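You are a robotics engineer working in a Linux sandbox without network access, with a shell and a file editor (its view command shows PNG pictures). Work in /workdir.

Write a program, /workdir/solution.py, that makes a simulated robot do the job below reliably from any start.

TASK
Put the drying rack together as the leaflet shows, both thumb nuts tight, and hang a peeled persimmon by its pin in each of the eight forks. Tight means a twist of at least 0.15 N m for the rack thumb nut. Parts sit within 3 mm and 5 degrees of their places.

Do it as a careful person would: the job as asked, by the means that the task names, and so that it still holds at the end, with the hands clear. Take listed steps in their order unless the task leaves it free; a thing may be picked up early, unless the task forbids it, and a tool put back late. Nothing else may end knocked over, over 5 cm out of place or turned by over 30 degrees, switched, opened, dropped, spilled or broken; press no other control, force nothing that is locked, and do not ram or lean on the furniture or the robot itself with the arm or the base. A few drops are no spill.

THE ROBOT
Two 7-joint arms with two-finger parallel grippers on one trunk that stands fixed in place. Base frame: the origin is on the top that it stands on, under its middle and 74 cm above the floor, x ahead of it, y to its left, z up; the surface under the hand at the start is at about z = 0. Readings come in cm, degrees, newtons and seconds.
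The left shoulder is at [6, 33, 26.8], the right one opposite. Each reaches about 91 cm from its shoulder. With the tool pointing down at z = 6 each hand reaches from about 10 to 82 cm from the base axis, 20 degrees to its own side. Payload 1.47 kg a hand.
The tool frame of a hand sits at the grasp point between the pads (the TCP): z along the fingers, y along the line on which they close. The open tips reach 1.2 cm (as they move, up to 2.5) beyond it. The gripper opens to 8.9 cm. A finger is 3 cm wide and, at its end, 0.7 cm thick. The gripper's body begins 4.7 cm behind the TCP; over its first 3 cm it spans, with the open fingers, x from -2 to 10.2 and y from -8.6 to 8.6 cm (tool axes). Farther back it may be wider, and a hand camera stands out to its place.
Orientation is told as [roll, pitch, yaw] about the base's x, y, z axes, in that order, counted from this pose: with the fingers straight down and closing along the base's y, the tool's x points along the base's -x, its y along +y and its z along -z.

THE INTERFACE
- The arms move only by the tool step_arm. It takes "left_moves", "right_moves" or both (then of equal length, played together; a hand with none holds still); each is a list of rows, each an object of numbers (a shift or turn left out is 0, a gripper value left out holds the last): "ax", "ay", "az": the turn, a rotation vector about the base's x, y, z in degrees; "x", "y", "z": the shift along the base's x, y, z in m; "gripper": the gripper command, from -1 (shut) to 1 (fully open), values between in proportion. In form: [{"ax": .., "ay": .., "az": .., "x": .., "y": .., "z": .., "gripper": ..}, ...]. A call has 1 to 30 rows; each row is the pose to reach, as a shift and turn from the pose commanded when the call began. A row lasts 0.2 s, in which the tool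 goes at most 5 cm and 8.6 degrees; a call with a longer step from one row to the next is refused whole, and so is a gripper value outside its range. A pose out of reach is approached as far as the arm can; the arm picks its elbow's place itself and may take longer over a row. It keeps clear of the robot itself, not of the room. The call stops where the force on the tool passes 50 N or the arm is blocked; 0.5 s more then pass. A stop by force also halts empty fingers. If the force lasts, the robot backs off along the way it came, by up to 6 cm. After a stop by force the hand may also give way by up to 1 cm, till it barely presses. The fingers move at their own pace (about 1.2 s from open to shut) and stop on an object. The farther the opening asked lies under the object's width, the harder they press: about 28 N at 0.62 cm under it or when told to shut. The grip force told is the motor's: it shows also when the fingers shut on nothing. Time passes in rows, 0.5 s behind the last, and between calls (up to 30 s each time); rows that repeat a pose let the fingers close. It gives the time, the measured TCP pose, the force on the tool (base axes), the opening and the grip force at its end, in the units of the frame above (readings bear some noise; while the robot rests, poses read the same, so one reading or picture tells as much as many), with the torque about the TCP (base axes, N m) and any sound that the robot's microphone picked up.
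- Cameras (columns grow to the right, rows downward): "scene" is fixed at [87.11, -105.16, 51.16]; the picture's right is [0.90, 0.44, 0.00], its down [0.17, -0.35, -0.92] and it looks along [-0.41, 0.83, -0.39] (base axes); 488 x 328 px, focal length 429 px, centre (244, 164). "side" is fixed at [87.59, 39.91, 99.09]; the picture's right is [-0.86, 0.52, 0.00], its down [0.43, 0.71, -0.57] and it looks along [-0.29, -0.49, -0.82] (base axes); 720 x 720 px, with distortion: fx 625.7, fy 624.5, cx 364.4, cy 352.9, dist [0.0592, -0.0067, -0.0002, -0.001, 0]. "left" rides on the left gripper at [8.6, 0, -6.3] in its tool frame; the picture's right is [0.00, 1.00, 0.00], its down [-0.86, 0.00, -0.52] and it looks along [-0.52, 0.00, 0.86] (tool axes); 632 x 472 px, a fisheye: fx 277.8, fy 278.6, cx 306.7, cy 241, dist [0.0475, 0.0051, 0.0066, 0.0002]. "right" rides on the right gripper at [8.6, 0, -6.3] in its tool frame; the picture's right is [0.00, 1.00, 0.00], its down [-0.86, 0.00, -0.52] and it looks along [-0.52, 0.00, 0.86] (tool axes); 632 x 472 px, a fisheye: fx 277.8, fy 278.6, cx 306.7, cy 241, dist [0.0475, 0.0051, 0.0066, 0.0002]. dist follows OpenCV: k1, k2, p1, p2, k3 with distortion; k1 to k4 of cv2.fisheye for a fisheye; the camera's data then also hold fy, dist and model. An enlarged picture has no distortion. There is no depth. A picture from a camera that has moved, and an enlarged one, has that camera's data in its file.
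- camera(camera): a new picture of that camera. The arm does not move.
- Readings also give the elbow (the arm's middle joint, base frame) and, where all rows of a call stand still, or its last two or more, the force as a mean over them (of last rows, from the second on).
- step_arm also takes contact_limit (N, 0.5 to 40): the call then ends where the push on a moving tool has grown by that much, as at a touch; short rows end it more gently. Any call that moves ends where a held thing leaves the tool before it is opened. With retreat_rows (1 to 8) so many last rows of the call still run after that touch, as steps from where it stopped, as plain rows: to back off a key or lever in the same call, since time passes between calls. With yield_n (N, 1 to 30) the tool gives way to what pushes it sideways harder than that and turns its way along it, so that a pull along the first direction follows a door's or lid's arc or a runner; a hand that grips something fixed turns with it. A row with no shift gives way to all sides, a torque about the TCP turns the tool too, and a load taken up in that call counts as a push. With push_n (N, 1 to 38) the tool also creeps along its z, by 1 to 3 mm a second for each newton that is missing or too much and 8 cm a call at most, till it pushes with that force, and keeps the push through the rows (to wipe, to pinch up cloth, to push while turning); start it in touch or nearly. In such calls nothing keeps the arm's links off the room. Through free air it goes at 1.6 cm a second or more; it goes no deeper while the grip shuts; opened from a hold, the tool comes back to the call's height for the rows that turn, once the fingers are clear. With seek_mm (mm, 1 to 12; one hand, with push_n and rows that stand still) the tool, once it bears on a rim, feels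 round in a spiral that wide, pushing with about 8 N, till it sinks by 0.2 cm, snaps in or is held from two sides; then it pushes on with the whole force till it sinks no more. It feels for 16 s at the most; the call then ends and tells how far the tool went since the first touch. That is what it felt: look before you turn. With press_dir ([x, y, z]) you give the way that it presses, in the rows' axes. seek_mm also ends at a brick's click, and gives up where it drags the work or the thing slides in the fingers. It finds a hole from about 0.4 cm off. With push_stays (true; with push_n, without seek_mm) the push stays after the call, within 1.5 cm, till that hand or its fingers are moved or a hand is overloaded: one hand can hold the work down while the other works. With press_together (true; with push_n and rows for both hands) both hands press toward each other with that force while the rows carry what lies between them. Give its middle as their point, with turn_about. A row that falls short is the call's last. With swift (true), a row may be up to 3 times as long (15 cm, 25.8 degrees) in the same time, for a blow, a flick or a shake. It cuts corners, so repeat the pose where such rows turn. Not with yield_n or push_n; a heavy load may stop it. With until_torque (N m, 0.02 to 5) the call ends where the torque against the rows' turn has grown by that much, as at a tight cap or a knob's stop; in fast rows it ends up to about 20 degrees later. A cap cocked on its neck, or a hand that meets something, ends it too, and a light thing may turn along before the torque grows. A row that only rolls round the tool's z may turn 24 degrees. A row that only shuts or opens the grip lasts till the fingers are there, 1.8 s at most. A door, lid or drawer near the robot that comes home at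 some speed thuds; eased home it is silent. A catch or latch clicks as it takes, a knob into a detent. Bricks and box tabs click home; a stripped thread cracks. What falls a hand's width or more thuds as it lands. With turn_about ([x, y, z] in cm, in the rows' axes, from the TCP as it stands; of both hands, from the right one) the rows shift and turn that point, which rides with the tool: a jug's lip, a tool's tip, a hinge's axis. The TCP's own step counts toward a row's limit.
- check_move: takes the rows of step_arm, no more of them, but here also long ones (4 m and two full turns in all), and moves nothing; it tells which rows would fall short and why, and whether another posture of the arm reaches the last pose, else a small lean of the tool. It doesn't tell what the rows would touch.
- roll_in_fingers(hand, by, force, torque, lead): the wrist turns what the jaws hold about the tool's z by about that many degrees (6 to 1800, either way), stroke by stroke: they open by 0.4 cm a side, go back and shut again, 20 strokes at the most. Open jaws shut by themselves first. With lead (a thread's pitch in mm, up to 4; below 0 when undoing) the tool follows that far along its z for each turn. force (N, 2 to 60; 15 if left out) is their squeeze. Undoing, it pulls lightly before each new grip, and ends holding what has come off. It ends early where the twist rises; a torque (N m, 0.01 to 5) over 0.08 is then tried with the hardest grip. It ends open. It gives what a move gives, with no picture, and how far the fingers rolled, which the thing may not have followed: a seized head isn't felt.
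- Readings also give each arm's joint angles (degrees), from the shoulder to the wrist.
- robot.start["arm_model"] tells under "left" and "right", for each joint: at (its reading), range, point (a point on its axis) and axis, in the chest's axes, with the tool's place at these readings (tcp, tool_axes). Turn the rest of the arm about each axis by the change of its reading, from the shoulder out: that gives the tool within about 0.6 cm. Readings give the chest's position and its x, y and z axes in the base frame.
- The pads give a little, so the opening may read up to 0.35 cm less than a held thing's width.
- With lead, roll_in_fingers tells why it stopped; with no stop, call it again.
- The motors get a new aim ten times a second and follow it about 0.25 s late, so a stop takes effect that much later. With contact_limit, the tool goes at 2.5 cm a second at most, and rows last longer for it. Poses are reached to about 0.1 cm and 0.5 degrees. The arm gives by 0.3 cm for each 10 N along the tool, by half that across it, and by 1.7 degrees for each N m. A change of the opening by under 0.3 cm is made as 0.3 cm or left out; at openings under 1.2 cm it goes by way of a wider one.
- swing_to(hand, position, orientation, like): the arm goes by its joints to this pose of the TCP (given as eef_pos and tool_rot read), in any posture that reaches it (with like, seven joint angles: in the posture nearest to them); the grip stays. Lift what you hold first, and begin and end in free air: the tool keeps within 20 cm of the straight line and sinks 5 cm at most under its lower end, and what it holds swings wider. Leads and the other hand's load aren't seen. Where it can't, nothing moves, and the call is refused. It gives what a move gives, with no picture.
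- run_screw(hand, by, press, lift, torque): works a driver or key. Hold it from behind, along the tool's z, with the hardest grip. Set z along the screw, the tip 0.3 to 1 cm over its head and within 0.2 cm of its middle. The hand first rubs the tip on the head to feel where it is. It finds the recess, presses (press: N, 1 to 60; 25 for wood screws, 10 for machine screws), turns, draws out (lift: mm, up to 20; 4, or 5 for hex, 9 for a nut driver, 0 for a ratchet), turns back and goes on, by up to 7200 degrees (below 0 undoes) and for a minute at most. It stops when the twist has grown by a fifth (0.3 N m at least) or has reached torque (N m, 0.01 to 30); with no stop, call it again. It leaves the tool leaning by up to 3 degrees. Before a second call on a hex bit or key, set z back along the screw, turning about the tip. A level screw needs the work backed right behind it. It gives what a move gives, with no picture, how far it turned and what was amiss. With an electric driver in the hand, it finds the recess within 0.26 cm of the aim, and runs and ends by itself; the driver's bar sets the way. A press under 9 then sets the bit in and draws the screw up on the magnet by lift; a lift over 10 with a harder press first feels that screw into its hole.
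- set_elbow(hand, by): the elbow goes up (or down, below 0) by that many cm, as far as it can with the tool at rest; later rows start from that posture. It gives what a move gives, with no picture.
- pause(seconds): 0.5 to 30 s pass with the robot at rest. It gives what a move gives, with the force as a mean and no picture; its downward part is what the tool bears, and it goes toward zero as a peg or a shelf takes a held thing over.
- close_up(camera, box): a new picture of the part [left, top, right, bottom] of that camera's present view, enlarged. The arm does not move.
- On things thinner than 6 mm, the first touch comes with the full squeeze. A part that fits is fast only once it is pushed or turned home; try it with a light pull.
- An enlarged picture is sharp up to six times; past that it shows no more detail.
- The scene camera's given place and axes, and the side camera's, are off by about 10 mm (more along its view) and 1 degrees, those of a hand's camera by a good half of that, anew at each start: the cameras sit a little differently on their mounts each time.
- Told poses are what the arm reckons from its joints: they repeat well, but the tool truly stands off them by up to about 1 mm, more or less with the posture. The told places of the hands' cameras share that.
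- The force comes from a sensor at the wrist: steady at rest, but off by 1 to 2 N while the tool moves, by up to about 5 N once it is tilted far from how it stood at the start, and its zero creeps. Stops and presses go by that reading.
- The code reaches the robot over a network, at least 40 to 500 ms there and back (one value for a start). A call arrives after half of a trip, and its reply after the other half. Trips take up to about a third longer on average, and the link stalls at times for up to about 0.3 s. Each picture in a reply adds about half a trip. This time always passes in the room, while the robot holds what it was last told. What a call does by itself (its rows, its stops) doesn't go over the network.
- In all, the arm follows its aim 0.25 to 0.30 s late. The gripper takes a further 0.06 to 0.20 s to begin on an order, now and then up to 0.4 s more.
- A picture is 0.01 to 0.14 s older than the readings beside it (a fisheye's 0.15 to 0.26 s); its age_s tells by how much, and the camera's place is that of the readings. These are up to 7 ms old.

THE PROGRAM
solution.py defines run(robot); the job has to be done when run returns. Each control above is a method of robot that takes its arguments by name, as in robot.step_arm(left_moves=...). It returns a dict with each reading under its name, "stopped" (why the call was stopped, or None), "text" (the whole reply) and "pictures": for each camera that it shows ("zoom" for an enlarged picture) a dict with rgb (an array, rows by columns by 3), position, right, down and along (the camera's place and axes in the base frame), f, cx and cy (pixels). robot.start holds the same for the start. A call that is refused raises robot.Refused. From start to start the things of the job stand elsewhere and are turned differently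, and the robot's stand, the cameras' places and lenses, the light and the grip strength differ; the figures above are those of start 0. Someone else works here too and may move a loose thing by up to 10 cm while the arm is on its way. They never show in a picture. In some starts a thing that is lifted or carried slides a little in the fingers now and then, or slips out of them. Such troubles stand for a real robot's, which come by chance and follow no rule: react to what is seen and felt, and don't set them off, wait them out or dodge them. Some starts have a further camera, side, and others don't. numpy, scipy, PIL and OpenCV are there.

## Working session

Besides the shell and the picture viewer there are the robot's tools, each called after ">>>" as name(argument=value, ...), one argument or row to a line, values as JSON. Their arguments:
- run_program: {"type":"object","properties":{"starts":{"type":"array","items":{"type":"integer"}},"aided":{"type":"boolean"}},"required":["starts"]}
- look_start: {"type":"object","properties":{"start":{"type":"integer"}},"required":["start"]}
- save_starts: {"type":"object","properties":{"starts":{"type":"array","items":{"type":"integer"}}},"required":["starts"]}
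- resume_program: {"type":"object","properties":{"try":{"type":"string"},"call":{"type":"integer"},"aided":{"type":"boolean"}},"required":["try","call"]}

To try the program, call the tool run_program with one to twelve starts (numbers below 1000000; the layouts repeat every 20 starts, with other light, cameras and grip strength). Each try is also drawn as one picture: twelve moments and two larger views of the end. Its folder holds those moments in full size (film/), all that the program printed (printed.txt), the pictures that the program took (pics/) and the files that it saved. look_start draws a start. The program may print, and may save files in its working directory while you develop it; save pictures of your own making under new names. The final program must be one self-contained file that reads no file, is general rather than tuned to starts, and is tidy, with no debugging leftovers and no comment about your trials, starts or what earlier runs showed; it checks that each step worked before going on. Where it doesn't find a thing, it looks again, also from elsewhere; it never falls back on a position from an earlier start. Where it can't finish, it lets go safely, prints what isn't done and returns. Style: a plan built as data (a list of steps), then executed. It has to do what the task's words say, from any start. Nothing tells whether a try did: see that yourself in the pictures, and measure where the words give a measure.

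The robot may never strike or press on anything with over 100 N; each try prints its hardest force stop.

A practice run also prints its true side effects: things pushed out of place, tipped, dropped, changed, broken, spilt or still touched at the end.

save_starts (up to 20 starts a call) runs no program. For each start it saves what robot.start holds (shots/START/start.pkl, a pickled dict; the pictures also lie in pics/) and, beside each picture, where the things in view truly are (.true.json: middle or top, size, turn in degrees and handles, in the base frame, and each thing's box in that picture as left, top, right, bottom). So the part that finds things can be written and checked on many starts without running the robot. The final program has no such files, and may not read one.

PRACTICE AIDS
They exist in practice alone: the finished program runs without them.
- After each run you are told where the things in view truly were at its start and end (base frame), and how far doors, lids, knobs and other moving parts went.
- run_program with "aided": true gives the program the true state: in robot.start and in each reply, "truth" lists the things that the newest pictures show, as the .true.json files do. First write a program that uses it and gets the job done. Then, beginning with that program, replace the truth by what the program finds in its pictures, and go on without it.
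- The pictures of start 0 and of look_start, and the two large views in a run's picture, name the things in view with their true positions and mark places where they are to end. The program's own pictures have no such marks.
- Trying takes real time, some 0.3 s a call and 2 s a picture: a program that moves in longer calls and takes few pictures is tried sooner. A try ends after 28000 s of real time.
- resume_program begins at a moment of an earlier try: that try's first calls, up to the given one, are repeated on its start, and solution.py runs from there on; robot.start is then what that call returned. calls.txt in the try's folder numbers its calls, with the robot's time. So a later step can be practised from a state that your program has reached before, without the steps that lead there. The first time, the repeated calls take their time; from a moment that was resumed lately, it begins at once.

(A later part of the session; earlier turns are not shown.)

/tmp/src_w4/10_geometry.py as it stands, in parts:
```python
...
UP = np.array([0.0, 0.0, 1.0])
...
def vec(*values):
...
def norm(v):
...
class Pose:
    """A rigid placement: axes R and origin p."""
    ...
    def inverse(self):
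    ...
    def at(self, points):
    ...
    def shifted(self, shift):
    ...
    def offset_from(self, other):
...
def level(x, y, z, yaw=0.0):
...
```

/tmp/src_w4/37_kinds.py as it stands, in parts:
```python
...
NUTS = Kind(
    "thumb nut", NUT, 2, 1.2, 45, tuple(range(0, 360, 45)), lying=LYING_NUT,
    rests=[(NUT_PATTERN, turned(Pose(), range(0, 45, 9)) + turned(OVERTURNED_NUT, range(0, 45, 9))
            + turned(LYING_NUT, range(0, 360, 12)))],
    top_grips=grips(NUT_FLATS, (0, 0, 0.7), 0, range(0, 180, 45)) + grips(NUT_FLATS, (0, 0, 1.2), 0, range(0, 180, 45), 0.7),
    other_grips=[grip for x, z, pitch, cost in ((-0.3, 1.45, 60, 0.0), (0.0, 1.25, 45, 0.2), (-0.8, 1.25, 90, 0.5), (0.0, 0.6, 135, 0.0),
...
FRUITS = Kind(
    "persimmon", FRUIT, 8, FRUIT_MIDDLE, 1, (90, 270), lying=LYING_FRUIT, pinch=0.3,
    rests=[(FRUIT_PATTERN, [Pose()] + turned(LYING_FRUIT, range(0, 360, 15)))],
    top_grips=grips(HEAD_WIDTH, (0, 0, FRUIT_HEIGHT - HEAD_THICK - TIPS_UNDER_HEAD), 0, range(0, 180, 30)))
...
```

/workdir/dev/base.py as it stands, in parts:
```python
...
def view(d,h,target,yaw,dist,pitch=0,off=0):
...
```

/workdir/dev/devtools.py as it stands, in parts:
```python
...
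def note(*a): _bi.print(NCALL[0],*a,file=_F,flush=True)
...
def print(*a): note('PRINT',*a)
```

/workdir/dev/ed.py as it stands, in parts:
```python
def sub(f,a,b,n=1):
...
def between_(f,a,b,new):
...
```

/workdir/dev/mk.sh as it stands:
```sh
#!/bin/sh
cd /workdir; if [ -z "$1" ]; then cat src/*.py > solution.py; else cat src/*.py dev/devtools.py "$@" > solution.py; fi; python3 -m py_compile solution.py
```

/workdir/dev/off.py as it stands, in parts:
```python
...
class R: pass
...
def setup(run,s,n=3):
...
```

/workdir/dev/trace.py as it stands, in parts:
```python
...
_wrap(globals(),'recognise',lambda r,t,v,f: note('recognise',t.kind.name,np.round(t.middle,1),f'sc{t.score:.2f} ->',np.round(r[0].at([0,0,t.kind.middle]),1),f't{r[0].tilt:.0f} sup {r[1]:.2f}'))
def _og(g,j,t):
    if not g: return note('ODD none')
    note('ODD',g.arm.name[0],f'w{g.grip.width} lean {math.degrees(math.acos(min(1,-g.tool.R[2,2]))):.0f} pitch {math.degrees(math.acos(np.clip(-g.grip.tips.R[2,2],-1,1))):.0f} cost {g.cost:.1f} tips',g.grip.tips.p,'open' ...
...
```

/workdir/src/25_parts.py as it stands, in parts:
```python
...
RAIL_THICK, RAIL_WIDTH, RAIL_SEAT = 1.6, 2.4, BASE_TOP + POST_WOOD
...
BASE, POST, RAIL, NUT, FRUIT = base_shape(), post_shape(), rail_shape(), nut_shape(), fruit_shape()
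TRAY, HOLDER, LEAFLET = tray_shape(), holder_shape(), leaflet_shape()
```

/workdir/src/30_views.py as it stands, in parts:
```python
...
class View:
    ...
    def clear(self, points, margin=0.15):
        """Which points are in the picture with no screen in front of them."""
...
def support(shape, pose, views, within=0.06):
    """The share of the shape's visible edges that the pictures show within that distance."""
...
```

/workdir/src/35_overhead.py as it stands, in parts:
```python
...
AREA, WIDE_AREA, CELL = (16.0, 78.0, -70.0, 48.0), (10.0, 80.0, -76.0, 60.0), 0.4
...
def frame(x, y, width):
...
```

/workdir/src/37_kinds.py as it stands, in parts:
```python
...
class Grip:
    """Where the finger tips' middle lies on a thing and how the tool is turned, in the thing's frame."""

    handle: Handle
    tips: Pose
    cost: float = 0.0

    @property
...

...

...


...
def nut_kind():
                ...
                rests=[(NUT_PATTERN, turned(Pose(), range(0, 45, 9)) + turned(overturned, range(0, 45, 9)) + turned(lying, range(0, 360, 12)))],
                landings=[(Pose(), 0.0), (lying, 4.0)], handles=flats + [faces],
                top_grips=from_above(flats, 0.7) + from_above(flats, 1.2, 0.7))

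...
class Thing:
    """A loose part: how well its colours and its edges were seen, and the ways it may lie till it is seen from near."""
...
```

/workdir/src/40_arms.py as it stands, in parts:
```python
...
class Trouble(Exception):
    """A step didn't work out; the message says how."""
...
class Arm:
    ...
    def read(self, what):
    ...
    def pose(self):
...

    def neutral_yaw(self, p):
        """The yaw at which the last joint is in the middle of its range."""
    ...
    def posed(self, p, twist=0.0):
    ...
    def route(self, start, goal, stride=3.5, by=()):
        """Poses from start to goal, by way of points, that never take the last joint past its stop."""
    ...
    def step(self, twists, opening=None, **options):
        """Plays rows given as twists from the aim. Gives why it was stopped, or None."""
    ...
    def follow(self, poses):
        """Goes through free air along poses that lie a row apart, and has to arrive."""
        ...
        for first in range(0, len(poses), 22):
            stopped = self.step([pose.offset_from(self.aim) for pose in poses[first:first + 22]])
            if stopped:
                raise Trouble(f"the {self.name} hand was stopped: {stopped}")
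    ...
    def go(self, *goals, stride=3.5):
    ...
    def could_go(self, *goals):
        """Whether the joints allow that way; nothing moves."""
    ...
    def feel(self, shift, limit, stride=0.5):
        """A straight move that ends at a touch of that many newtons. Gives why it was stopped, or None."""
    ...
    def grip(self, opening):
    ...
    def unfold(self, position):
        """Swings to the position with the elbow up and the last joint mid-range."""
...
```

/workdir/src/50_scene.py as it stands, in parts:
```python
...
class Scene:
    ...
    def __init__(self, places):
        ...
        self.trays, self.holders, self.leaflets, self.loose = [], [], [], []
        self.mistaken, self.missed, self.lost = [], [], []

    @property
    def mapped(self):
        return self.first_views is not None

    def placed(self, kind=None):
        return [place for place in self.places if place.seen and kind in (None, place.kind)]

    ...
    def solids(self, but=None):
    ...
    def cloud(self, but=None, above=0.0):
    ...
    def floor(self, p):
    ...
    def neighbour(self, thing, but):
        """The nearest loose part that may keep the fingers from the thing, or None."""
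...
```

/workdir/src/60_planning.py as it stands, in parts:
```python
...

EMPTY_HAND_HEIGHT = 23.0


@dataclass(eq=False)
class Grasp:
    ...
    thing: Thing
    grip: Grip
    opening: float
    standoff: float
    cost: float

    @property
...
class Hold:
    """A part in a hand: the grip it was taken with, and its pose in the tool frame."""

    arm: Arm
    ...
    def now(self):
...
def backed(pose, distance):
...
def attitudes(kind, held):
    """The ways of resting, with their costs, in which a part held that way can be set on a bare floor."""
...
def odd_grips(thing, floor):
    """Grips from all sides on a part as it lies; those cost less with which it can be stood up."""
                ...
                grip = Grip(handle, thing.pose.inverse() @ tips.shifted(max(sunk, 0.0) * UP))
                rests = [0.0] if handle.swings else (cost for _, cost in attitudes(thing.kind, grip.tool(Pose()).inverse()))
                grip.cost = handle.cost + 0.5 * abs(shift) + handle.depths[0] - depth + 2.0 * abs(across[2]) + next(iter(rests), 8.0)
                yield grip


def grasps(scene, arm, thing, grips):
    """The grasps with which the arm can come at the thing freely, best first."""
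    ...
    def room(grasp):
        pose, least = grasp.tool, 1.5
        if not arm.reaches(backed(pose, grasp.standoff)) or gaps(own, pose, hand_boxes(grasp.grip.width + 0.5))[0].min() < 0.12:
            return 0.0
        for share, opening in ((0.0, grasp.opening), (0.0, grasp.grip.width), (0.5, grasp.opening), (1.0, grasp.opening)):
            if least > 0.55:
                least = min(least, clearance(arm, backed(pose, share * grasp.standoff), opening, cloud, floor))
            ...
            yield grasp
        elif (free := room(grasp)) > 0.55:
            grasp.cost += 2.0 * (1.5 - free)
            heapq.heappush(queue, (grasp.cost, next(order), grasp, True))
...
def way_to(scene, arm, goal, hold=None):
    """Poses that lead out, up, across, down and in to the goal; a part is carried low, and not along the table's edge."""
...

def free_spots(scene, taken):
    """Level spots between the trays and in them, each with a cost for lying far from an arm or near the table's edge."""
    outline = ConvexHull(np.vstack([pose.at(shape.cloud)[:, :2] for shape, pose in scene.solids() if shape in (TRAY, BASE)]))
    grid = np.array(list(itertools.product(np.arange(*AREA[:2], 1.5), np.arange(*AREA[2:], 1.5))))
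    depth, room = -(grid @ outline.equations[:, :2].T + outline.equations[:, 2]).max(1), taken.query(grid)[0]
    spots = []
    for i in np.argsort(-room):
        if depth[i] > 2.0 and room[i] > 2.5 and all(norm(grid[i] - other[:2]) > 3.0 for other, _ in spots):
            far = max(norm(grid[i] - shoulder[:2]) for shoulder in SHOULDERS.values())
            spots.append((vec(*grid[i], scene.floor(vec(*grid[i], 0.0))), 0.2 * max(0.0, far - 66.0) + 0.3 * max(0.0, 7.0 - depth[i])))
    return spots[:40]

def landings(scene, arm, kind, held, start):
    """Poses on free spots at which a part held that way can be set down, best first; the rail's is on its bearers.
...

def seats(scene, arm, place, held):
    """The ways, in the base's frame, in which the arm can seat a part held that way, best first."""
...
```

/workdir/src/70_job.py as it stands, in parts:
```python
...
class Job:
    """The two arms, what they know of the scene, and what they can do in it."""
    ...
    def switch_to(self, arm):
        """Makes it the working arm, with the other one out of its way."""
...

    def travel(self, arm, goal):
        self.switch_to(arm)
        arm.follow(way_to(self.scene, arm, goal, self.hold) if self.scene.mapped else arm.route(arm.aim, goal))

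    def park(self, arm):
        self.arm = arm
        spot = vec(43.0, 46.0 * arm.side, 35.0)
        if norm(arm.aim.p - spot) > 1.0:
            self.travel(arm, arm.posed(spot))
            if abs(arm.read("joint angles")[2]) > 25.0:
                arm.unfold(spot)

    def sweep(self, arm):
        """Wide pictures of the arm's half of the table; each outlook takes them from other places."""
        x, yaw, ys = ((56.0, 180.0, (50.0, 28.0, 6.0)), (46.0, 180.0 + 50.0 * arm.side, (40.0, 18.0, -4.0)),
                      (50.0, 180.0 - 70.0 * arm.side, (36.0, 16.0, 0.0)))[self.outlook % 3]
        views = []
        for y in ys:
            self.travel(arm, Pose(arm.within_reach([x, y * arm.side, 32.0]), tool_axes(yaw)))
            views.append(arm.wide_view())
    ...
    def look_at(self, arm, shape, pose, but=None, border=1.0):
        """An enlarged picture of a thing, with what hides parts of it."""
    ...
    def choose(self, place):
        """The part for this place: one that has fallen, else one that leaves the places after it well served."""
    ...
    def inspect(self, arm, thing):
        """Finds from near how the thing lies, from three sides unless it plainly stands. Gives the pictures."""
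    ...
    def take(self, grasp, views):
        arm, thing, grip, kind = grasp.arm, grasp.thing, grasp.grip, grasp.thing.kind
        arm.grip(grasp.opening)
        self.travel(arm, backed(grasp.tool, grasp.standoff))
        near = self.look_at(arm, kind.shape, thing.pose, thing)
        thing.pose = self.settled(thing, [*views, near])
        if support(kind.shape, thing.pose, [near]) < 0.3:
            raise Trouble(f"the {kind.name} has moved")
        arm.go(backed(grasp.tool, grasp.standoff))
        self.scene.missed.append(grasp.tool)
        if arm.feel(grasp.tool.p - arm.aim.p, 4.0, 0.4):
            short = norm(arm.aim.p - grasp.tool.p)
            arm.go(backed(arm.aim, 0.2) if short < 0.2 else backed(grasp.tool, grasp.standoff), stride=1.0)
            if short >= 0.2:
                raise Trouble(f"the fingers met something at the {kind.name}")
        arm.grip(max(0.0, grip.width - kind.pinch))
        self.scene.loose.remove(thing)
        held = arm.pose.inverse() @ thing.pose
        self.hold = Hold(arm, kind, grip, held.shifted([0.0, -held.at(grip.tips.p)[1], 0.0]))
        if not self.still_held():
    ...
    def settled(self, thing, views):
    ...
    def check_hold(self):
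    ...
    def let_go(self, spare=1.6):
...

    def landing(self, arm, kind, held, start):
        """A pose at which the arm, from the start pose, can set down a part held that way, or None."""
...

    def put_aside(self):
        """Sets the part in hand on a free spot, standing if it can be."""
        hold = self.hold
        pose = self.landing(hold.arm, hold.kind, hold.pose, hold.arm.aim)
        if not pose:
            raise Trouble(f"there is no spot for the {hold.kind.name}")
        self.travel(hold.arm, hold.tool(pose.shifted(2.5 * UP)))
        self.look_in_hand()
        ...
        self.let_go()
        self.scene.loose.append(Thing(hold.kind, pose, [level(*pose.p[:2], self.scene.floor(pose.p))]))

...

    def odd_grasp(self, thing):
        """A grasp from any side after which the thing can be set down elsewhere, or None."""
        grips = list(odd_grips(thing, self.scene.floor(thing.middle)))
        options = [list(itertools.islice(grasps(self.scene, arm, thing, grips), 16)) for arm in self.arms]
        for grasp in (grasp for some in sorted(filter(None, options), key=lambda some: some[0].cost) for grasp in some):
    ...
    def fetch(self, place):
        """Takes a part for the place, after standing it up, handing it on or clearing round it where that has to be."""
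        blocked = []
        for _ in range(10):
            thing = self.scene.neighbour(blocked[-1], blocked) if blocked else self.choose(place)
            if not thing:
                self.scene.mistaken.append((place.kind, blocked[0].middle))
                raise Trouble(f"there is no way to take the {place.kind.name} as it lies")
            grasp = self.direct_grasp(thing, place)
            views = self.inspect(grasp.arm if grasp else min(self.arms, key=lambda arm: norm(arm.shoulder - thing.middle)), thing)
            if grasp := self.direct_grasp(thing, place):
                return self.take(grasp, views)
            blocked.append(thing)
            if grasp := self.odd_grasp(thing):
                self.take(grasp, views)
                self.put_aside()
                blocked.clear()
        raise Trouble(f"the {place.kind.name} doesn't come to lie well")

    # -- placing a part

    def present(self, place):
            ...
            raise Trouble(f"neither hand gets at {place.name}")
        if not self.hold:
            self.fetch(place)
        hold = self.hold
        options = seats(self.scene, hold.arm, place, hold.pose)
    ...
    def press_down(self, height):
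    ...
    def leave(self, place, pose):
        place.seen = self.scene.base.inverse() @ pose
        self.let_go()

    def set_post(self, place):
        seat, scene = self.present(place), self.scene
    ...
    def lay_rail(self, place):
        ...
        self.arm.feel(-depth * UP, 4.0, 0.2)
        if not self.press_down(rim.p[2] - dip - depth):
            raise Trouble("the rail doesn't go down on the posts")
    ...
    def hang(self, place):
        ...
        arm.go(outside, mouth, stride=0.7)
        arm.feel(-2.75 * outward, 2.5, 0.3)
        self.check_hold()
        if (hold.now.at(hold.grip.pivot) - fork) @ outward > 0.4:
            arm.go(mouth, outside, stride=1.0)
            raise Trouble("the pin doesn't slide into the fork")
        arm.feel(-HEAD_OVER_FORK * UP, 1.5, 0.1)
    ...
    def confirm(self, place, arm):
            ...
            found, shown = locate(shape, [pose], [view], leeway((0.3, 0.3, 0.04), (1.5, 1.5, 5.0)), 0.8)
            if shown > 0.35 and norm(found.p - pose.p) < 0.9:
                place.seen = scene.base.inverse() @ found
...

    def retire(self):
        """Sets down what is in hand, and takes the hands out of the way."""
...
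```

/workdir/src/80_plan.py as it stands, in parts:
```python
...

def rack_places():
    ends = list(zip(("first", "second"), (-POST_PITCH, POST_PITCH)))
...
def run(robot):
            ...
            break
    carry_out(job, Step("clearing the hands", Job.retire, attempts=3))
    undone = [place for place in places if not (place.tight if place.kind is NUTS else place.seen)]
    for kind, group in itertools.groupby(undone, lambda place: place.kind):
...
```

View /tmp/v/a.png

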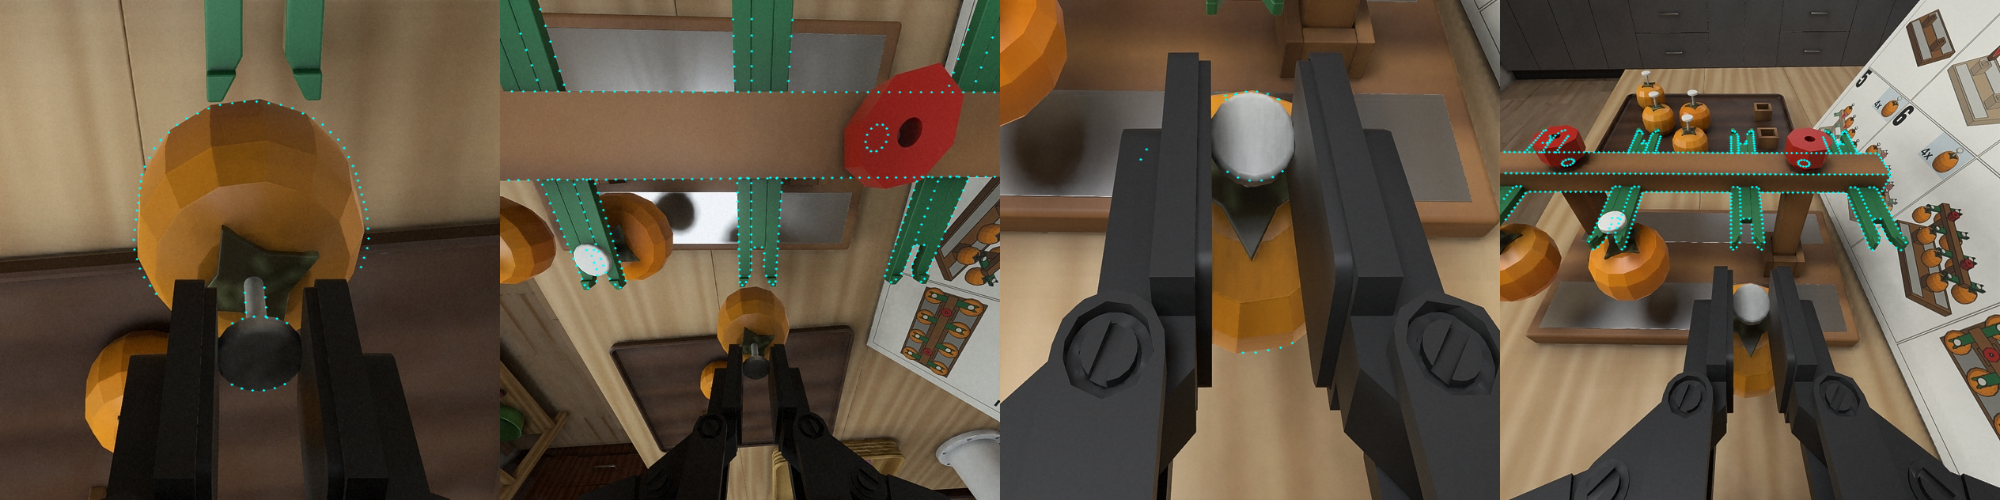

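```bash
cd /workdir; grep -c "leant" runs/02*/log.txt | grep -v ":0"; cat > /tmp/e1.py <<'E'
exec(open('/workdir/dev/ed.py').read())
J='/workdir/src/70_job.py'; P='/workdir/src/60_planning.py'; A='/workdir/src/40_arms.py'; K='/workdir/src/37_kinds.py'; S='/workdir/src/50_scene.py'
# B lead-in rows
sub(A,'''            stopped = self.step([pose.offset_from(self.aim) for pose in poses[first:first + 22]])
''','''            twists = [pose.offset_from(self.aim) for pose in poses[first:first + 22]]
            lead = math.ceil(max(norm(twists[0][:3]) / 4.8, norm(twists[0][3:]) / 8.4))
            stopped = self.step([twists[0] * k / lead for k in range(1, lead)] + twists)
''')
sub(A,'''    def neutral_yaw(self, p):''','''    @property
    def swivel(self):
        """How far the upper arm has turned from the posture with the elbow up."""
        return abs(self.read("joint angles")[2])

    def neutral_yaw(self, p):''')
between_(J,'    def travel(self, arm, goal):','    def sweep(self, arm):','''    def travel(self, arm, goal):
        self.switch_to(arm)
        if arm.swivel > 48.0 and not self.hold:
            self.park(arm)
        arm.follow(self.way(arm, goal))

    def way(self, arm, goal):
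        return way_to(self.scene, arm, goal, self.hold) if self.scene.mapped else arm.route(arm.aim, goal)

    def park(self, arm):
        """Takes the hand out of the way, and straightens the arm there."""
        self.arm = arm
        spot = vec(43.0, 46.0 * arm.side, 35.0)
        if norm(arm.aim.p - spot) > 1.0:
            arm.follow(self.way(arm, arm.posed(spot)))
        if arm.swivel > 25.0:
            arm.unfold(spot)

''')
# A take
sub(J,'''        arm.grip(grasp.opening)
        self.travel(arm, backed(grasp.tool, grasp.standoff))
        near = self.look_at(arm, kind.shape, thing.pose, thing)
        thing.pose = self.settled(thing, [*views, near])
        if support(kind.shape, thing.pose, [near]) < 0.3:
            raise Trouble(f"the {kind.name} has moved")
        arm.go(backed(grasp.tool, grasp.standoff))
        self.scene.missed.append(grasp.tool)
''','''        self.scene.missed.append(grasp.tool)
        arm.grip(grasp.opening)
        self.travel(arm, backed(grasp.tool, grasp.standoff))
        near = self.look_at(arm, kind.shape, thing.pose, thing)
        thing.pose = self.settled(thing, [view for view in views if view.lens is arm.lens] + [near])
        if support(kind.shape, thing.pose, [near], 0.1) < 0.28:
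            raise Trouble(f"the {kind.name} has moved")
        arm.go(backed(grasp.tool, grasp.standoff))
''')
# odd grip in hand
sub(J,'''        if not self.hold:
            self.fetch(place)
''','''        if self.hold and self.hold.grip not in place.kind.top_grips:
            self.put_aside()
        if not self.hold:
            self.fetch(place)
''')
# C landings
sub(K,"landings=[(Pose(), 0.0), (lying, 4.0)], handles=flats + [faces]","landings=[(Pose(), 0.0), (lying, 4.0), (overturned, 8.0)], handles=flats + [faces]")
sub(P,"next(iter(rests), 8.0)","next(iter(rests), 9.0)")
between_(P,'def free_spots(scene, taken):','    spots = []','''def free_spots(scene, taken):
    """Level spots between the trays and in them, with costs for lying far from an arm, near the table's edge or by tall things."""
    outline = ConvexHull(np.vstack([pose.at(shape.cloud)[:, :2] for shape, pose in scene.solids() if shape in (TRAY, BASE)]))
    grid = np.array(list(itertools.product(np.arange(*AREA[:2], 1.5), np.arange(*AREA[2:], 1.5))))
    depth, room = -(grid @ outline.equations[:, :2].T + outline.equations[:, 2]).max(1), taken.query(grid)[0]
    tall = np.vstack([scene.cloud(None, 8.0), scene.base.at([0.0, 0.0, RAIL_SEAT])])
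    cramped = np.maximum(0.0, 8.5 - cKDTree(tall[:, :2]).query(grid)[0])
''')
sub(P,'''    for i in np.argsort(-room):''','''    for i in np.argsort(cramped - room):''')
sub(P,'''            spots.append((vec(*grid[i], scene.floor(vec(*grid[i], 0.0))), 0.2 * max(0.0, far - 66.0) + 0.3 * max(0.0, 7.0 - depth[i])))
''','''            cost = 0.2 * max(0.0, far - 66.0) + 0.3 * max(0.0, 7.0 - depth[i]) + 1.5 * cramped[i]
            spots.append((vec(*grid[i], scene.floor(vec(*grid[i], 0.0))), cost))
''')
# D tight grasps
sub(P,"EMPTY_HAND_HEIGHT = 23.0\n","EMPTY_HAND_HEIGHT = 23.0\nCLEAR_MARGIN, BRUSHING_MARGIN = 0.55, -0.45\n")
sub(P,"def grasps(scene, arm, thing, grips):","def grasps(scene, arm, thing, grips, margin=CLEAR_MARGIN):")
sub(P,'''.min() < 0.12:
            return 0.0''','''.min() < 0.12:
            return -1.0''')
sub(P,"            if least > 0.55:","            if least > margin:")
sub(P,"(free := room(grasp)) > 0.55:\n            grasp.cost += 2.0 * (1.5 - free)","(free := room(grasp)) > margin:\n            grasp.cost += 2.0 * (1.5 - free) + 10.0 * max(0.0, CLEAR_MARGIN - free)")
sub(J,"def odd_grasp(self, thing):","def odd_grasp(self, thing, margin):")
sub(J,"grasps(self.scene, arm, thing, grips), 16)","grasps(self.scene, arm, thing, grips, margin), 16)")
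between_(J,'        blocked = []\n','    # -- placing a part','''        blocked = []
        for _ in range(10):
            thing = self.scene.neighbour(blocked[-1], blocked) if blocked else self.choose(place)
            thing, margin = (thing, CLEAR_MARGIN) if thing else (blocked[0], BRUSHING_MARGIN)
            grasp = self.direct_grasp(thing, place)
            views = self.inspect(grasp.arm if grasp else min(self.arms, key=lambda arm: norm(arm.shoulder - thing.middle)), thing)
            if grasp := self.direct_grasp(thing, place):
                return self.take(grasp, views)
            blocked.append(thing)
            if grasp := self.odd_grasp(thing, margin):
                self.take(grasp, views)
                self.put_aside()
                blocked.clear()
            elif margin == BRUSHING_MARGIN:
                self.scene.mistaken.append((thing.kind, thing.middle))
                raise Trouble(f"there is no way to take the {place.kind.name} as it lies")
        raise Trouble(f"the {place.kind.name} doesn't come to lie well")

''')
# rail seat
sub(J,"self.press_down(rim.p[2] - dip - depth):","self.press_down(max(rim.p[2] - dip - depth, flat.p[2])):")
# hang: two tries
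sub(J,'''        arm.feel(-2.75 * outward, 2.5, 0.3)
        self.check_hold()
        if (hold.now.at(hold.grip.pivot) - fork) @ outward > 0.4:
            arm.go(mouth, outside, stride=1.0)
''','''        for limit in (2.5, 3.0):
            arm.feel(mouth.p - 2.75 * outward - arm.aim.p, limit, 0.3)
            self.check_hold()
            if (hold.now.at(hold.grip.pivot) - fork) @ outward < 0.4:
                break
        else:
            arm.go(mouth, outside, stride=1.0)
''')
sub(J,"norm(found.p - pose.p) < 0.9:","norm(found.p - pose.p) < 0.55:")
sub('/workdir/dev/trace.py',"def _og(g,j,t):\n    if not g: return note('ODD none')","def _og(g,j,t,m):\n    if not g: return note('ODD none',m)")
E
python3 /tmp/e1.py; cat dev/ed.py; awk '$1>=88 && $1<=113' runs/025_start16/log.txt | cut -c1-200
```

```text
runs/025_start13/log.txt:3
runs/025_start17/log.txt:8
runs/025_start8/log.txt:1
def sub(f,a,b,n=1):
    f='/workdir/src/'+f if '/' not in f else f
    s=open(f).read(); assert s.count(a)>=1,(f,a); open(f,'w').write(s.replace(a,b) if n==0 else s.replace(a,b,n))
def between_(f,a,b,new):
    f='/workdir/src/'+f if '/' not in f else f
    s=open(f).read(); i=s.index(a); j=s.index(b,i) if b else len(s); open(f,'w').write(s[:i]+new+s[j:])
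89 DROP post [ 54.4 -15.1  11.9] base [-8.   0.1  6.6]
89 TROUBLE injected
89 PRINT a post at the first socket: injected
93 MOVED rack post [ 64.  -18.6   2.3] yaw -3.0 tilt 108 27.3
105 loose rail [52.5 27.1  2.3] t0 0.81/0.68 | pers [ 53.5 -29.8   2.7] t0 0.72/0.76 | pers [ 53.6 -37.9   2.7] t1 0.77/0.71 | pers [54.6 15.   2.7] t0 0.68/0.76 | pers [63.1 15.1  2.7] t1 0.68/0.75 |
108 locate post [ 54.2  -15.17   2.  ] y84.0 t1.2 sup 0.10 moved [-0.2  -0.12  0.  ]
112 locate post [ 55.07 -15.44   2.  ] y86.5 t1.1 sup 0.42 moved [ 0.67 -0.39  0.01]
112 CONFIRMED the first socket [-0.35 -0.69  0.01] t1.1 time 272.2
```

```bash
cd /workdir; cat > /tmp/e1.py <<'E'
exec(open('/workdir/dev/ed.py').read())
J='/workdir/src/70_job.py'; P='/workdir/src/60_planning.py'; L='/workdir/src/80_plan.py'
sub(P,'''    """A part in a hand: the grip it was taken with, and its pose in the tool frame."""
''','''    """A part in a hand: the grip it was taken with, its pose in the tool frame, and where it lay."""
''')
sub(P,'''    grip: Grip
    pose: Pose

    def tool(self, pose):''','''    grip: Grip
    pose: Pose
    origin: Pose

    def tool(self, pose):''')
sub(J,"-held.at(grip.tips.p)[1], 0.0]))","-held.at(grip.tips.p)[1], 0.0]), thing.pose)")
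sub(J,'''        """Sets the part in hand on a free spot, standing if it can be."""
        hold = self.hold
        pose = self.landing(hold.arm, hold.kind, hold.pose, hold.arm.aim)
        if not pose:
            raise Trouble(f"there is no spot for the {hold.kind.name}")
''','''        """Sets the part in hand on a free spot, standing if it can be, or else back where it lay."""
        hold = self.hold
        pose = self.landing(hold.arm, hold.kind, hold.pose, hold.arm.aim) or hold.origin
''')
between_(J,'    def retire(self):',None,'''    def empty_hand(self):
        if self.hold:
            self.back_off()
        if self.hold:
            self.put_aside()

    def retire(self):
        """Takes the hands out of the way; a part that is still in one is lowered where it is."""
        if self.hold:
            self.arm.feel(-self.hold.now.p[2] * UP, 3.0)
            self.let_go()
        self.park(self.arm)


''')
sub(L,'''    carry_out(job, Step("clearing the hands", Job.retire, attempts=3))
''','''    for step in ENDING:
        carry_out(job, step)
''')
sub(L,'''def rack_places():''','''ENDING = [Step("setting down what is in hand", Job.empty_hand, attempts=3), Step("clearing the hands", Job.retire, attempts=3)]


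def rack_places():''')
E
python3 /tmp/e1.py; cat > /tmp/t5.py <<'E'
exec(open('/workdir/dev/off.py').read())
for s,mid in ((10,(35.8,-7.7,0.7)),(13,(56.5,-2.2,0.7)),(13,(50.6,-5.9,2.7))):
    sc,arms=setup(25,s); th=Thing(NUTS,at(NUTS,mid,180,0)); G=list(odd_grips(th,sc.floor(th.middle)))
    print([(p[:2].tolist(),round(c,1)) for p,c in free_spots(sc,cKDTree(np.vstack([sc.cloud(None,0.6),sc.bearers.at(RAIL.cloud)])[:,:2]))][:9])
    for m in (CLEAR_MARGIN,BRUSHING_MARGIN):
      for arm in arms:
        O=list(itertools.islice(grasps(sc,arm,th,G,m),16)); out=[]
        for g in O[:3]:
            l=next(landings(sc,arm,NUTS,g.grip.tool(Pose()).inverse(),g.tool),None); out.append((round(g.cost,1),round(math.degrees(math.acos(-g.tool.R[2,2]))),l and (l.p.round(0).tolist(),round(l.tilt))))
        print(s,m,arm.name,len(O),out)
E
python3 /tmp/t5.py | sed 's/np.float64//g'
```

```text
[([67.0, -17.5], (3.9)), ([64.0, -19.0], (2.7)), ([59.5, -19.0], (1.7)), ([56.5, -20.5], (1.5)), ([52.0, -20.5], (1.1)), ([65.5, -22.0], (3.8)), ([61.0, -22.0], (2.4)), ([47.5, -41.5], (3.9)), ([47.5, 17.0], (0.0))]
10 0.55 right 0 []
10 0.55 left 0 []
10 -0.45 right 6 [((21.7), 0, ([48.0, 17.0, 2.0], 180)), ((22.1), 0, ([48.0, 17.0, 2.0], 180)), ((22.1), 0, ([48.0, 17.0, 2.0], 180))]
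10 -0.45 left 6 [((21.7), 0, ([48.0, 17.0, 2.0], 180)), ((22.0), 0, ([48.0, 17.0, 2.0], 180)), ((22.0), 0, ([48.0, 17.0, 2.0], 180))]
[([67.0, -2.5], (2.4)), ([40.0, -25.0], (1.5)), ([62.5, -1.0], (0.1)), ([43.0, 11.0], (0.2)), ([44.5, -25.0], (1.8)), ([58.0, -1.0], (1.5)), ([49.0, -49.0], (5.5)), ([47.5, -26.5], (1.3)), ([46.0, 12.5], (0.0))]
13 0.55 right 16 [((10.4), 30, ([62.0, -1.0, 2.0], 180)), ((10.4), 15, ([62.0, -1.0, 2.0], 180)), ((10.6), 15, ([62.0, -1.0, 2.0], 180))]
13 0.55 left 16 [((10.2), 30, ([62.0, -1.0, 2.0], 180)), ((10.7), 15, ([62.0, -1.0, 2.0], 180)), ((10.7), 15, ([62.0, -1.0, 2.0], 180))]
13 -0.45 right 16 [((10.4), 30, ([62.0, -1.0, 2.0], 180)), ((10.4), 15, ([62.0, -1.0, 2.0], 180)), ((10.6), 15, ([62.0, -1.0, 2.0], 180))]
13 -0.45 left 16 [((10.2), 30, ([62.0, -1.0, 2.0], 180)), ((10.7), 15, ([62.0, -1.0, 2.0], 180)), ((10.7), 15, ([62.0, -1.0, 2.0], 180))]
[([67.0, -2.5], (2.4)), ([40.0, -25.0], (1.5)), ([62.5, -1.0], (0.1)), ([43.0, 11.0], (0.2)), ([44.5, -25.0], (1.8)), ([58.0, -1.0], (1.5)), ([49.0, -49.0], (5.5)), ([47.5, -26.5], (1.3)), ([46.0, 12.5], (0.0))]
13 0.55 right 1 [((12.0), 30, ([62.0, -1.0, 2.0], 180))]
13 0.55 left 1 [((12.6), 30, ([62.0, -1.0, 2.0], 180))]
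13 -0.45 right 12 [((12.0), 30, ([62.0, -1.0, 2.0], 180)), ((12.7), 30, ([62.0, -1.0, 2.0], 180)), ((12.9), 60, ([43.0, 12.0, 2.0], 90))]
13 -0.45 left 14 [((12.1), 60, ([46.0, 16.0, 2.0], 90)), ((12.6), 30, ([62.0, -1.0, 2.0], 180)), ((12.7), 60, ([46.0, 16.0, 2.0], 90))]
```

```bash
cd /workdir; cat > /tmp/e1.py <<'E'
exec(open('/workdir/dev/ed.py').read())
J='/workdir/src/70_job.py'; P='/workdir/src/60_planning.py'; S='/workdir/src/50_scene.py'
sub(S,"        self.mistaken, self.missed, self.lost = [], [], []","        self.mistaken, self.missed, self.lost, self.tried_spots = [], [], [], []")
sub(P,'''            spots.append((vec(*grid[i], scene.floor(vec(*grid[i], 0.0))), cost))
''','''            cost += 2.0 * sum(norm(grid[i] - spot[:2]) < 5.0 for spot in scene.tried_spots)
            spots.append((vec(*grid[i], scene.floor(vec(*grid[i], 0.0))), cost))
''')
sub(J,'''        self.scene.loose.append(Thing(hold.kind, pose, [level(''','''        self.scene.tried_spots.append(pose.p)
        self.scene.loose.append(Thing(hold.kind, pose, [level(''')
sub(J,'''        place.seen = self.scene.base.inverse() @ pose
        self.let_go()
''','''        place.seen = self.scene.base.inverse() @ pose
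        self.scene.tried_spots.clear()
        self.let_go()
''')
E
python3 /tmp/e1.py; cat > /tmp/t5.py <<'E'
exec(open('/workdir/dev/off.py').read())
import sys
def chain(sc,arms,kind,pose,place):
    out=[]; sc.tried_spots.clear()
    for _ in range(6):
        th=Thing(kind,pose)
        if th.pose.tilt<(20 if kind is FRUITS else 60) and any(seats(sc,a,place,g.grip.tool(Pose()).inverse()) for a in arms for g in itertools.islice(grasps(sc,a,th,kind.top_grips),4)): return out+['OK']
        G=list(odd_grips(th,sc.floor(th.middle))); done=None
        for m in (CLEAR_MARGIN,BRUSHING_MARGIN):
            opts=[list(itertools.islice(grasps(sc,a,th,G,m),16)) for a in arms]
            for g in (g for some in sorted(filter(None,opts),key=lambda s:s[0].cost) for g in some):
                l=next(landings(sc,g.arm,kind,g.grip.tool(Pose()).inverse(),g.tool),None)
                if l: done=l; break
            if done: break
        if not done: return out+['STUCK']
        out.append(f"{g.arm.name[0]}{math.degrees(math.acos(-g.tool.R[2,2])):.0f}{'!'*(m<0)}>({l.p[0]:.0f},{l.p[1]:.0f})t{l.tilt:.0f}"); pose=l; sc.tried_spots.append(l.p)
    return out+['LOOP']
run,s=int(sys.argv[1]),int(sys.argv[2]); sc,arms=setup(run,s); sc.loose=[t for t in sc.loose if t.kind is FRUITS]; rng=np.random.default_rng(s); n=0
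while n<7:
    p=vec(rng.uniform(34,66),rng.uniform(-45,35),0); p[2]=sc.floor(p)+0.65; P=at(NUTS,p,180,rng.uniform(0,45))
    if cKDTree(sc.cloud(None,p[2]-0.4)[:,:2]).query(p[:2])[0]<1.6: continue
    n+=1; t=time.time(); print(s,p.round(0),*chain(sc,arms,NUTS,P,sc.places[3]),f'{time.time()-t:.0f}s',flush=True)
E
nproc; (python3 /tmp/t5.py 25 10 > /tmp/o1 & python3 /tmp/t5.py 25 13 > /tmp/o2 ; wait; python3 /tmp/t5.py 25 15 > /tmp/o3 & python3 /tmp/t5.py 25 17 >/tmp/o4; wait); cat /tmp/o[1-4]
```

```text
2
10 [56. 22.  1.] l0>(46,16)t180 l60>(41,17)t90 r30>(67,-18)t0 OK 5s
10 [65. 21.  1.] l15>(46,16)t180 l60>(41,17)t90 r30>(44,32)t0 OK 5s
10 [ 64. -33.   1.] r0>(46,16)t180 l60>(41,17)t90 r30>(67,-18)t0 OK 5s
10 [ 61. -20.   1.] r0>(46,16)t180 l60>(41,17)t90 r30>(67,-18)t0 OK 4s
10 [ 51. -19.   1.] r15>(46,16)t180 l60>(41,17)t90 r30>(44,32)t0 OK 6s
10 [ 53. -18.   1.] r15>(46,16)t180 l60>(41,17)t90 r30>(44,32)t0 OK 6s
10 [ 53. -24.   1.] l15>(46,16)t180 l60>(41,17)t90 r30>(44,32)t0 OK 5s
13 [62. 23.  1.] l0>(44,11)t180 l60>(53,17)t90 l15>(64,-1)t90 r0>(59,-0)t90 r15>(41,-25)t90 r0>(49,-26)t90 LOOP 6s
13 [ 37. -10.   1.] STUCK 4s
13 [47. -4.  3.] l45>(44,11)t180 l60>(53,17)t90 l15>(64,-1)t90 r0>(59,-0)t90 r15>(41,-25)t90 r0>(49,-26)t90 LOOP 7s
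13 [60. -5.  1.] r15>(62,-1)t180 l0>(44,11)t180 l60>(53,17)t90 l15>(46,11)t90 r30>(61,26)t0 l15>(55,0)t0 LOOP 8s
13 [59. 33.  1.] l0>(44,11)t180 l60>(53,17)t90 l15>(64,-1)t90 r0>(59,-0)t90 r15>(41,-25)t90 r0>(49,-26)t90 LOOP 6s
13 [58. 34.  1.] l0>(44,11)t180 l60>(53,17)t90 l15>(64,-1)t90 r0>(59,-0)t90 r15>(41,-25)t90 r0>(49,-26)t90 LOOP 6s
13 [53. 32.  1.] l0>(44,11)t180 l60>(53,17)t90 l15>(64,-1)t90 r0>(59,-0)t90 r15>(41,-25)t90 r0>(49,-26)t90 LOOP 6s
15 [56. 20.  1.] l15>(46,16)t180 l60>(40,-10)t90 r30>(40,0)t90 l30>(46,16)t0 OK 4s
15 [35.  1.  1.] r0>(46,16)t180 l60>(40,-10)t90 r30>(40,0)t90 l30>(46,16)t0 OK 5s
15 [52. 30.  1.] l0>(46,16)t180 l60>(40,-10)t90 r30>(40,0)t90 l30>(46,16)t0 OK 3s
15 [51. 31.  1.] l0>(46,16)t180 l60>(40,-10)t90 r30>(40,0)t90 l30>(46,16)t0 OK 3s
15 [ 42. -16.   1.] l15>(46,16)t180 l60>(40,-10)t90 r30>(40,0)t90 l30>(46,16)t0 OK 5s
15 [ 42. -29.   1.] r0>(46,16)t180 l60>(40,-10)t90 r30>(40,0)t90 l30>(46,16)t0 OK 5s
15 [ 45. -43.   1.] r0>(46,16)t180 l60>(40,-10)t90 r30>(40,0)t90 l30>(46,16)t0 OK 4s
17 [ 61. -32.   1.] r0>(44,6)t180 l60>(52,-4)t90 l30>(52,11)t0 OK 4s
17 [ 46. -28.   1.] r45>(62,-6)t180 l60>(44,8)t90 r30>(49,5)t90 r30>(52,-4)t90 l30>(52,11)t0 OK 6s
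17 [48.  4.  1.] l15>(44,6)t180 l60>(52,-4)t90 l30>(52,11)t0 OK 4s
17 [37. 35.  1.] l0>(44,6)t180 l60>(52,-4)t90 l30>(52,11)t0 OK 2s
17 [63. 20.  1.] l0>(44,6)t180 l60>(52,-4)t90 l30>(52,11)t0 OK 2s
17 [45. 34.  1.] l0>(44,6)t180 l60>(52,-4)t90 l30>(52,11)t0 OK 2s
17 [42.  8.  1.] r0>(44,6)t180 l60>(52,-4)t90 l30>(52,11)t0 OK 3s
```

```bash
cd /workdir; cat > /tmp/e1.py <<'E'
exec(open('/workdir/dev/ed.py').read())
J='/workdir/src/70_job.py'; P='/workdir/src/60_planning.py'; K='/workdir/src/37_kinds.py'
sub(K,'''    """Where the finger tips' middle lies on a thing and how the tool is turned, in the thing's frame."""

    handle: Handle
    tips: Pose
    cost: float = 0.0
''','''    """Where the finger tips' middle lies on a thing and how the tool is turned; the least tilt it can be set down with."""

    handle: Handle
    tips: Pose
    cost: float = 0.0
    rest_tilt: float = 0.0
''')
sub(P,'''                rests = [0.0] if handle.swings else (cost for _, cost in attitudes(thing.kind, grip.tool(Pose()).inverse()))
                grip.cost = handle.cost + 0.5 * abs(shift) + handle.depths[0] - depth + 2.0 * abs(across[2]) + next(iter(rests), 9.0)
''','''                rests = attitudes(thing.kind, grip.tool(Pose()).inverse())
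                rest, cost = (Pose(), 0.0) if handle.swings else next(rests, (thing.pose, 9.0))
                grip.cost = handle.cost + 0.5 * abs(shift) + handle.depths[0] - depth + 2.0 * abs(across[2]) + cost
                grip.rest_tilt = rest.tilt
''')
sub(P,'''def seats(scene, arm, place, held):''','''def leads_on(scene, arms, thing):
    """Whether the thing can be taken as it lies: from above if it stands, else so that it can be set down more upright."""
    grips = thing.kind.top_grips
    if thing.pose.tilt > 20.5:
        grips = [grip for grip in odd_grips(thing, scene.floor(thing.middle)) if grip.rest_tilt < thing.pose.tilt - 15.0]
    return any(next(grasps(scene, arm, thing, grips), None) for arm in arms)


def seats(scene, arm, place, held):''')
between_(J,'    def landing(self','    def put_aside','''    def landing(self, arm, kind, held, start, foresight=0):
        """A pose at which the arm, from the start pose, can set down a part held that way, or None."""
        poses = list(itertools.islice(landings(self.scene, arm, kind, held, start), max(10, foresight)))
        promising = (pose for pose in poses[:foresight] if leads_on(self.scene, self.arms, Thing(kind, pose)))
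        for pose in itertools.islice(itertools.chain(promising, poses), 12):
            tool = pose @ held.inverse()
            if arm.could_go(start, start.shifted(6.0 * UP), tool.shifted(8.0 * UP), tool):
                return pose

''')
sub(J,"hold.pose, hold.arm.aim) or hold.origin","hold.pose, hold.arm.aim, foresight=40) or hold.origin")
E
python3 /tmp/e1.py; python3 - <<'E'
s=open('/tmp/t5.py').read()
s=s.replace("l=next(landings(sc,g.arm,kind,g.grip.tool(Pose()).inverse(),g.tool),None)","ls=list(itertools.islice(landings(sc,g.arm,kind,g.grip.tool(Pose()).inverse(),g.tool),40)); l=next(itertools.chain((x for x in ls if leads_on(sc,arms,Thing(kind,x))),ls),None)").replace("while n<7","while n<4")
open('/tmp/t5.py','w').write(s)
E
(python3 /tmp/t5.py 25 10 > /tmp/o1 & python3 /tmp/t5.py 25 13 > /tmp/o2 ; wait; python3 /tmp/t5.py 25 15 > /tmp/o3 & python3 /tmp/t5.py 25 16 >/tmp/o4; wait); cat /tmp/o[1-4]
```

```text
10 [56. 22.  1.] l0>(46,16)t180 l60>(41,17)t90 r30>(67,-18)t0 OK 7s
10 [65. 21.  1.] l15>(46,16)t180 l60>(41,17)t90 r30>(44,32)t0 OK 7s
10 [ 64. -33.   1.] r0>(46,16)t180 l60>(41,17)t90 r30>(67,-18)t0 OK 7s
10 [ 61. -20.   1.] r0>(46,16)t180 l60>(41,17)t90 r30>(67,-18)t0 OK 7s
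13 [62. 23.  1.] l0>(44,11)t180 l60>(44,10)t90 l30>(52,16)t0 OK 5s
13 [ 37. -10.   1.] STUCK 4s
13 [47. -4.  3.] l45>(44,11)t180 l60>(46,16)t90 l30>(52,16)t0 OK 6s
13 [60. -5.  1.] r15>(44,11)t180 l60>(44,10)t90 l30>(52,16)t0 OK 8s
15 [56. 20.  1.] l15>(46,16)t180 l60>(40,-10)t90 r30>(40,0)t90 l30>(46,16)t0 OK 8s
15 [35.  1.  1.] r0>(46,16)t180 l60>(40,-10)t90 r30>(40,0)t90 l30>(46,16)t0 OK 9s
15 [52. 30.  1.] l0>(46,16)t180 l60>(40,-10)t90 r30>(40,0)t90 l30>(46,16)t0 OK 7s
15 [51. 31.  1.] l0>(46,16)t180 l60>(40,-10)t90 r30>(40,0)t90 l30>(46,16)t0 OK 7s
16 [45.  5.  1.] r15>(44,16)t180 l60>(40,1)t90 r30>(40,-7)t90 l30>(44,16)t0 OK 10s
16 [62. 23.  1.] l0>(44,16)t180 l60>(40,1)t90 r30>(40,-7)t90 l30>(44,16)t0 OK 7s
16 [ 60. -30.   1.] r0>(44,16)t180 l60>(40,1)t90 r30>(40,-7)t90 l30>(44,16)t0 OK 8s
16 [66.  8.  1.] l15!>(44,16)t180 l60>(40,1)t90 r30>(40,-7)t90 l30>(44,16)t0 OK 9s
```

```bash
cd /workdir; dev/mk.sh dev/trace.py; python3 -c "import solution"; cat dev/sum.sh; rm -f log.txt
```

```text
#!/bin/bash
for d in $(ls -d /workdir/runs/$1_start* | sort -t t -k3 -n); do echo "== $(basename $d) $(grep -c CONFIRMED $d/log.txt) conf; $(tail -1 $d/log.txt)"; grep -E "PRINT|heard|Error" $d/log.txt | sed -E 's/PRINT //; s/stopped in row [0-9]+ \((left|right) hand\): //; s/; the commanded pose.*//; s/a persimmon at //; s/ +\[step_arm\]//' | awk '{n=$1; $1=""; if($0==p){c++}else{if(p!="")print f,p,(c>1?"x"c:""); p=$0;c=1;f=n}} END{print f,p,(c>1?"x"c:"")}' | grep -v "The rack is built" | cut -c1-130 | head -${2:-12}; done
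```

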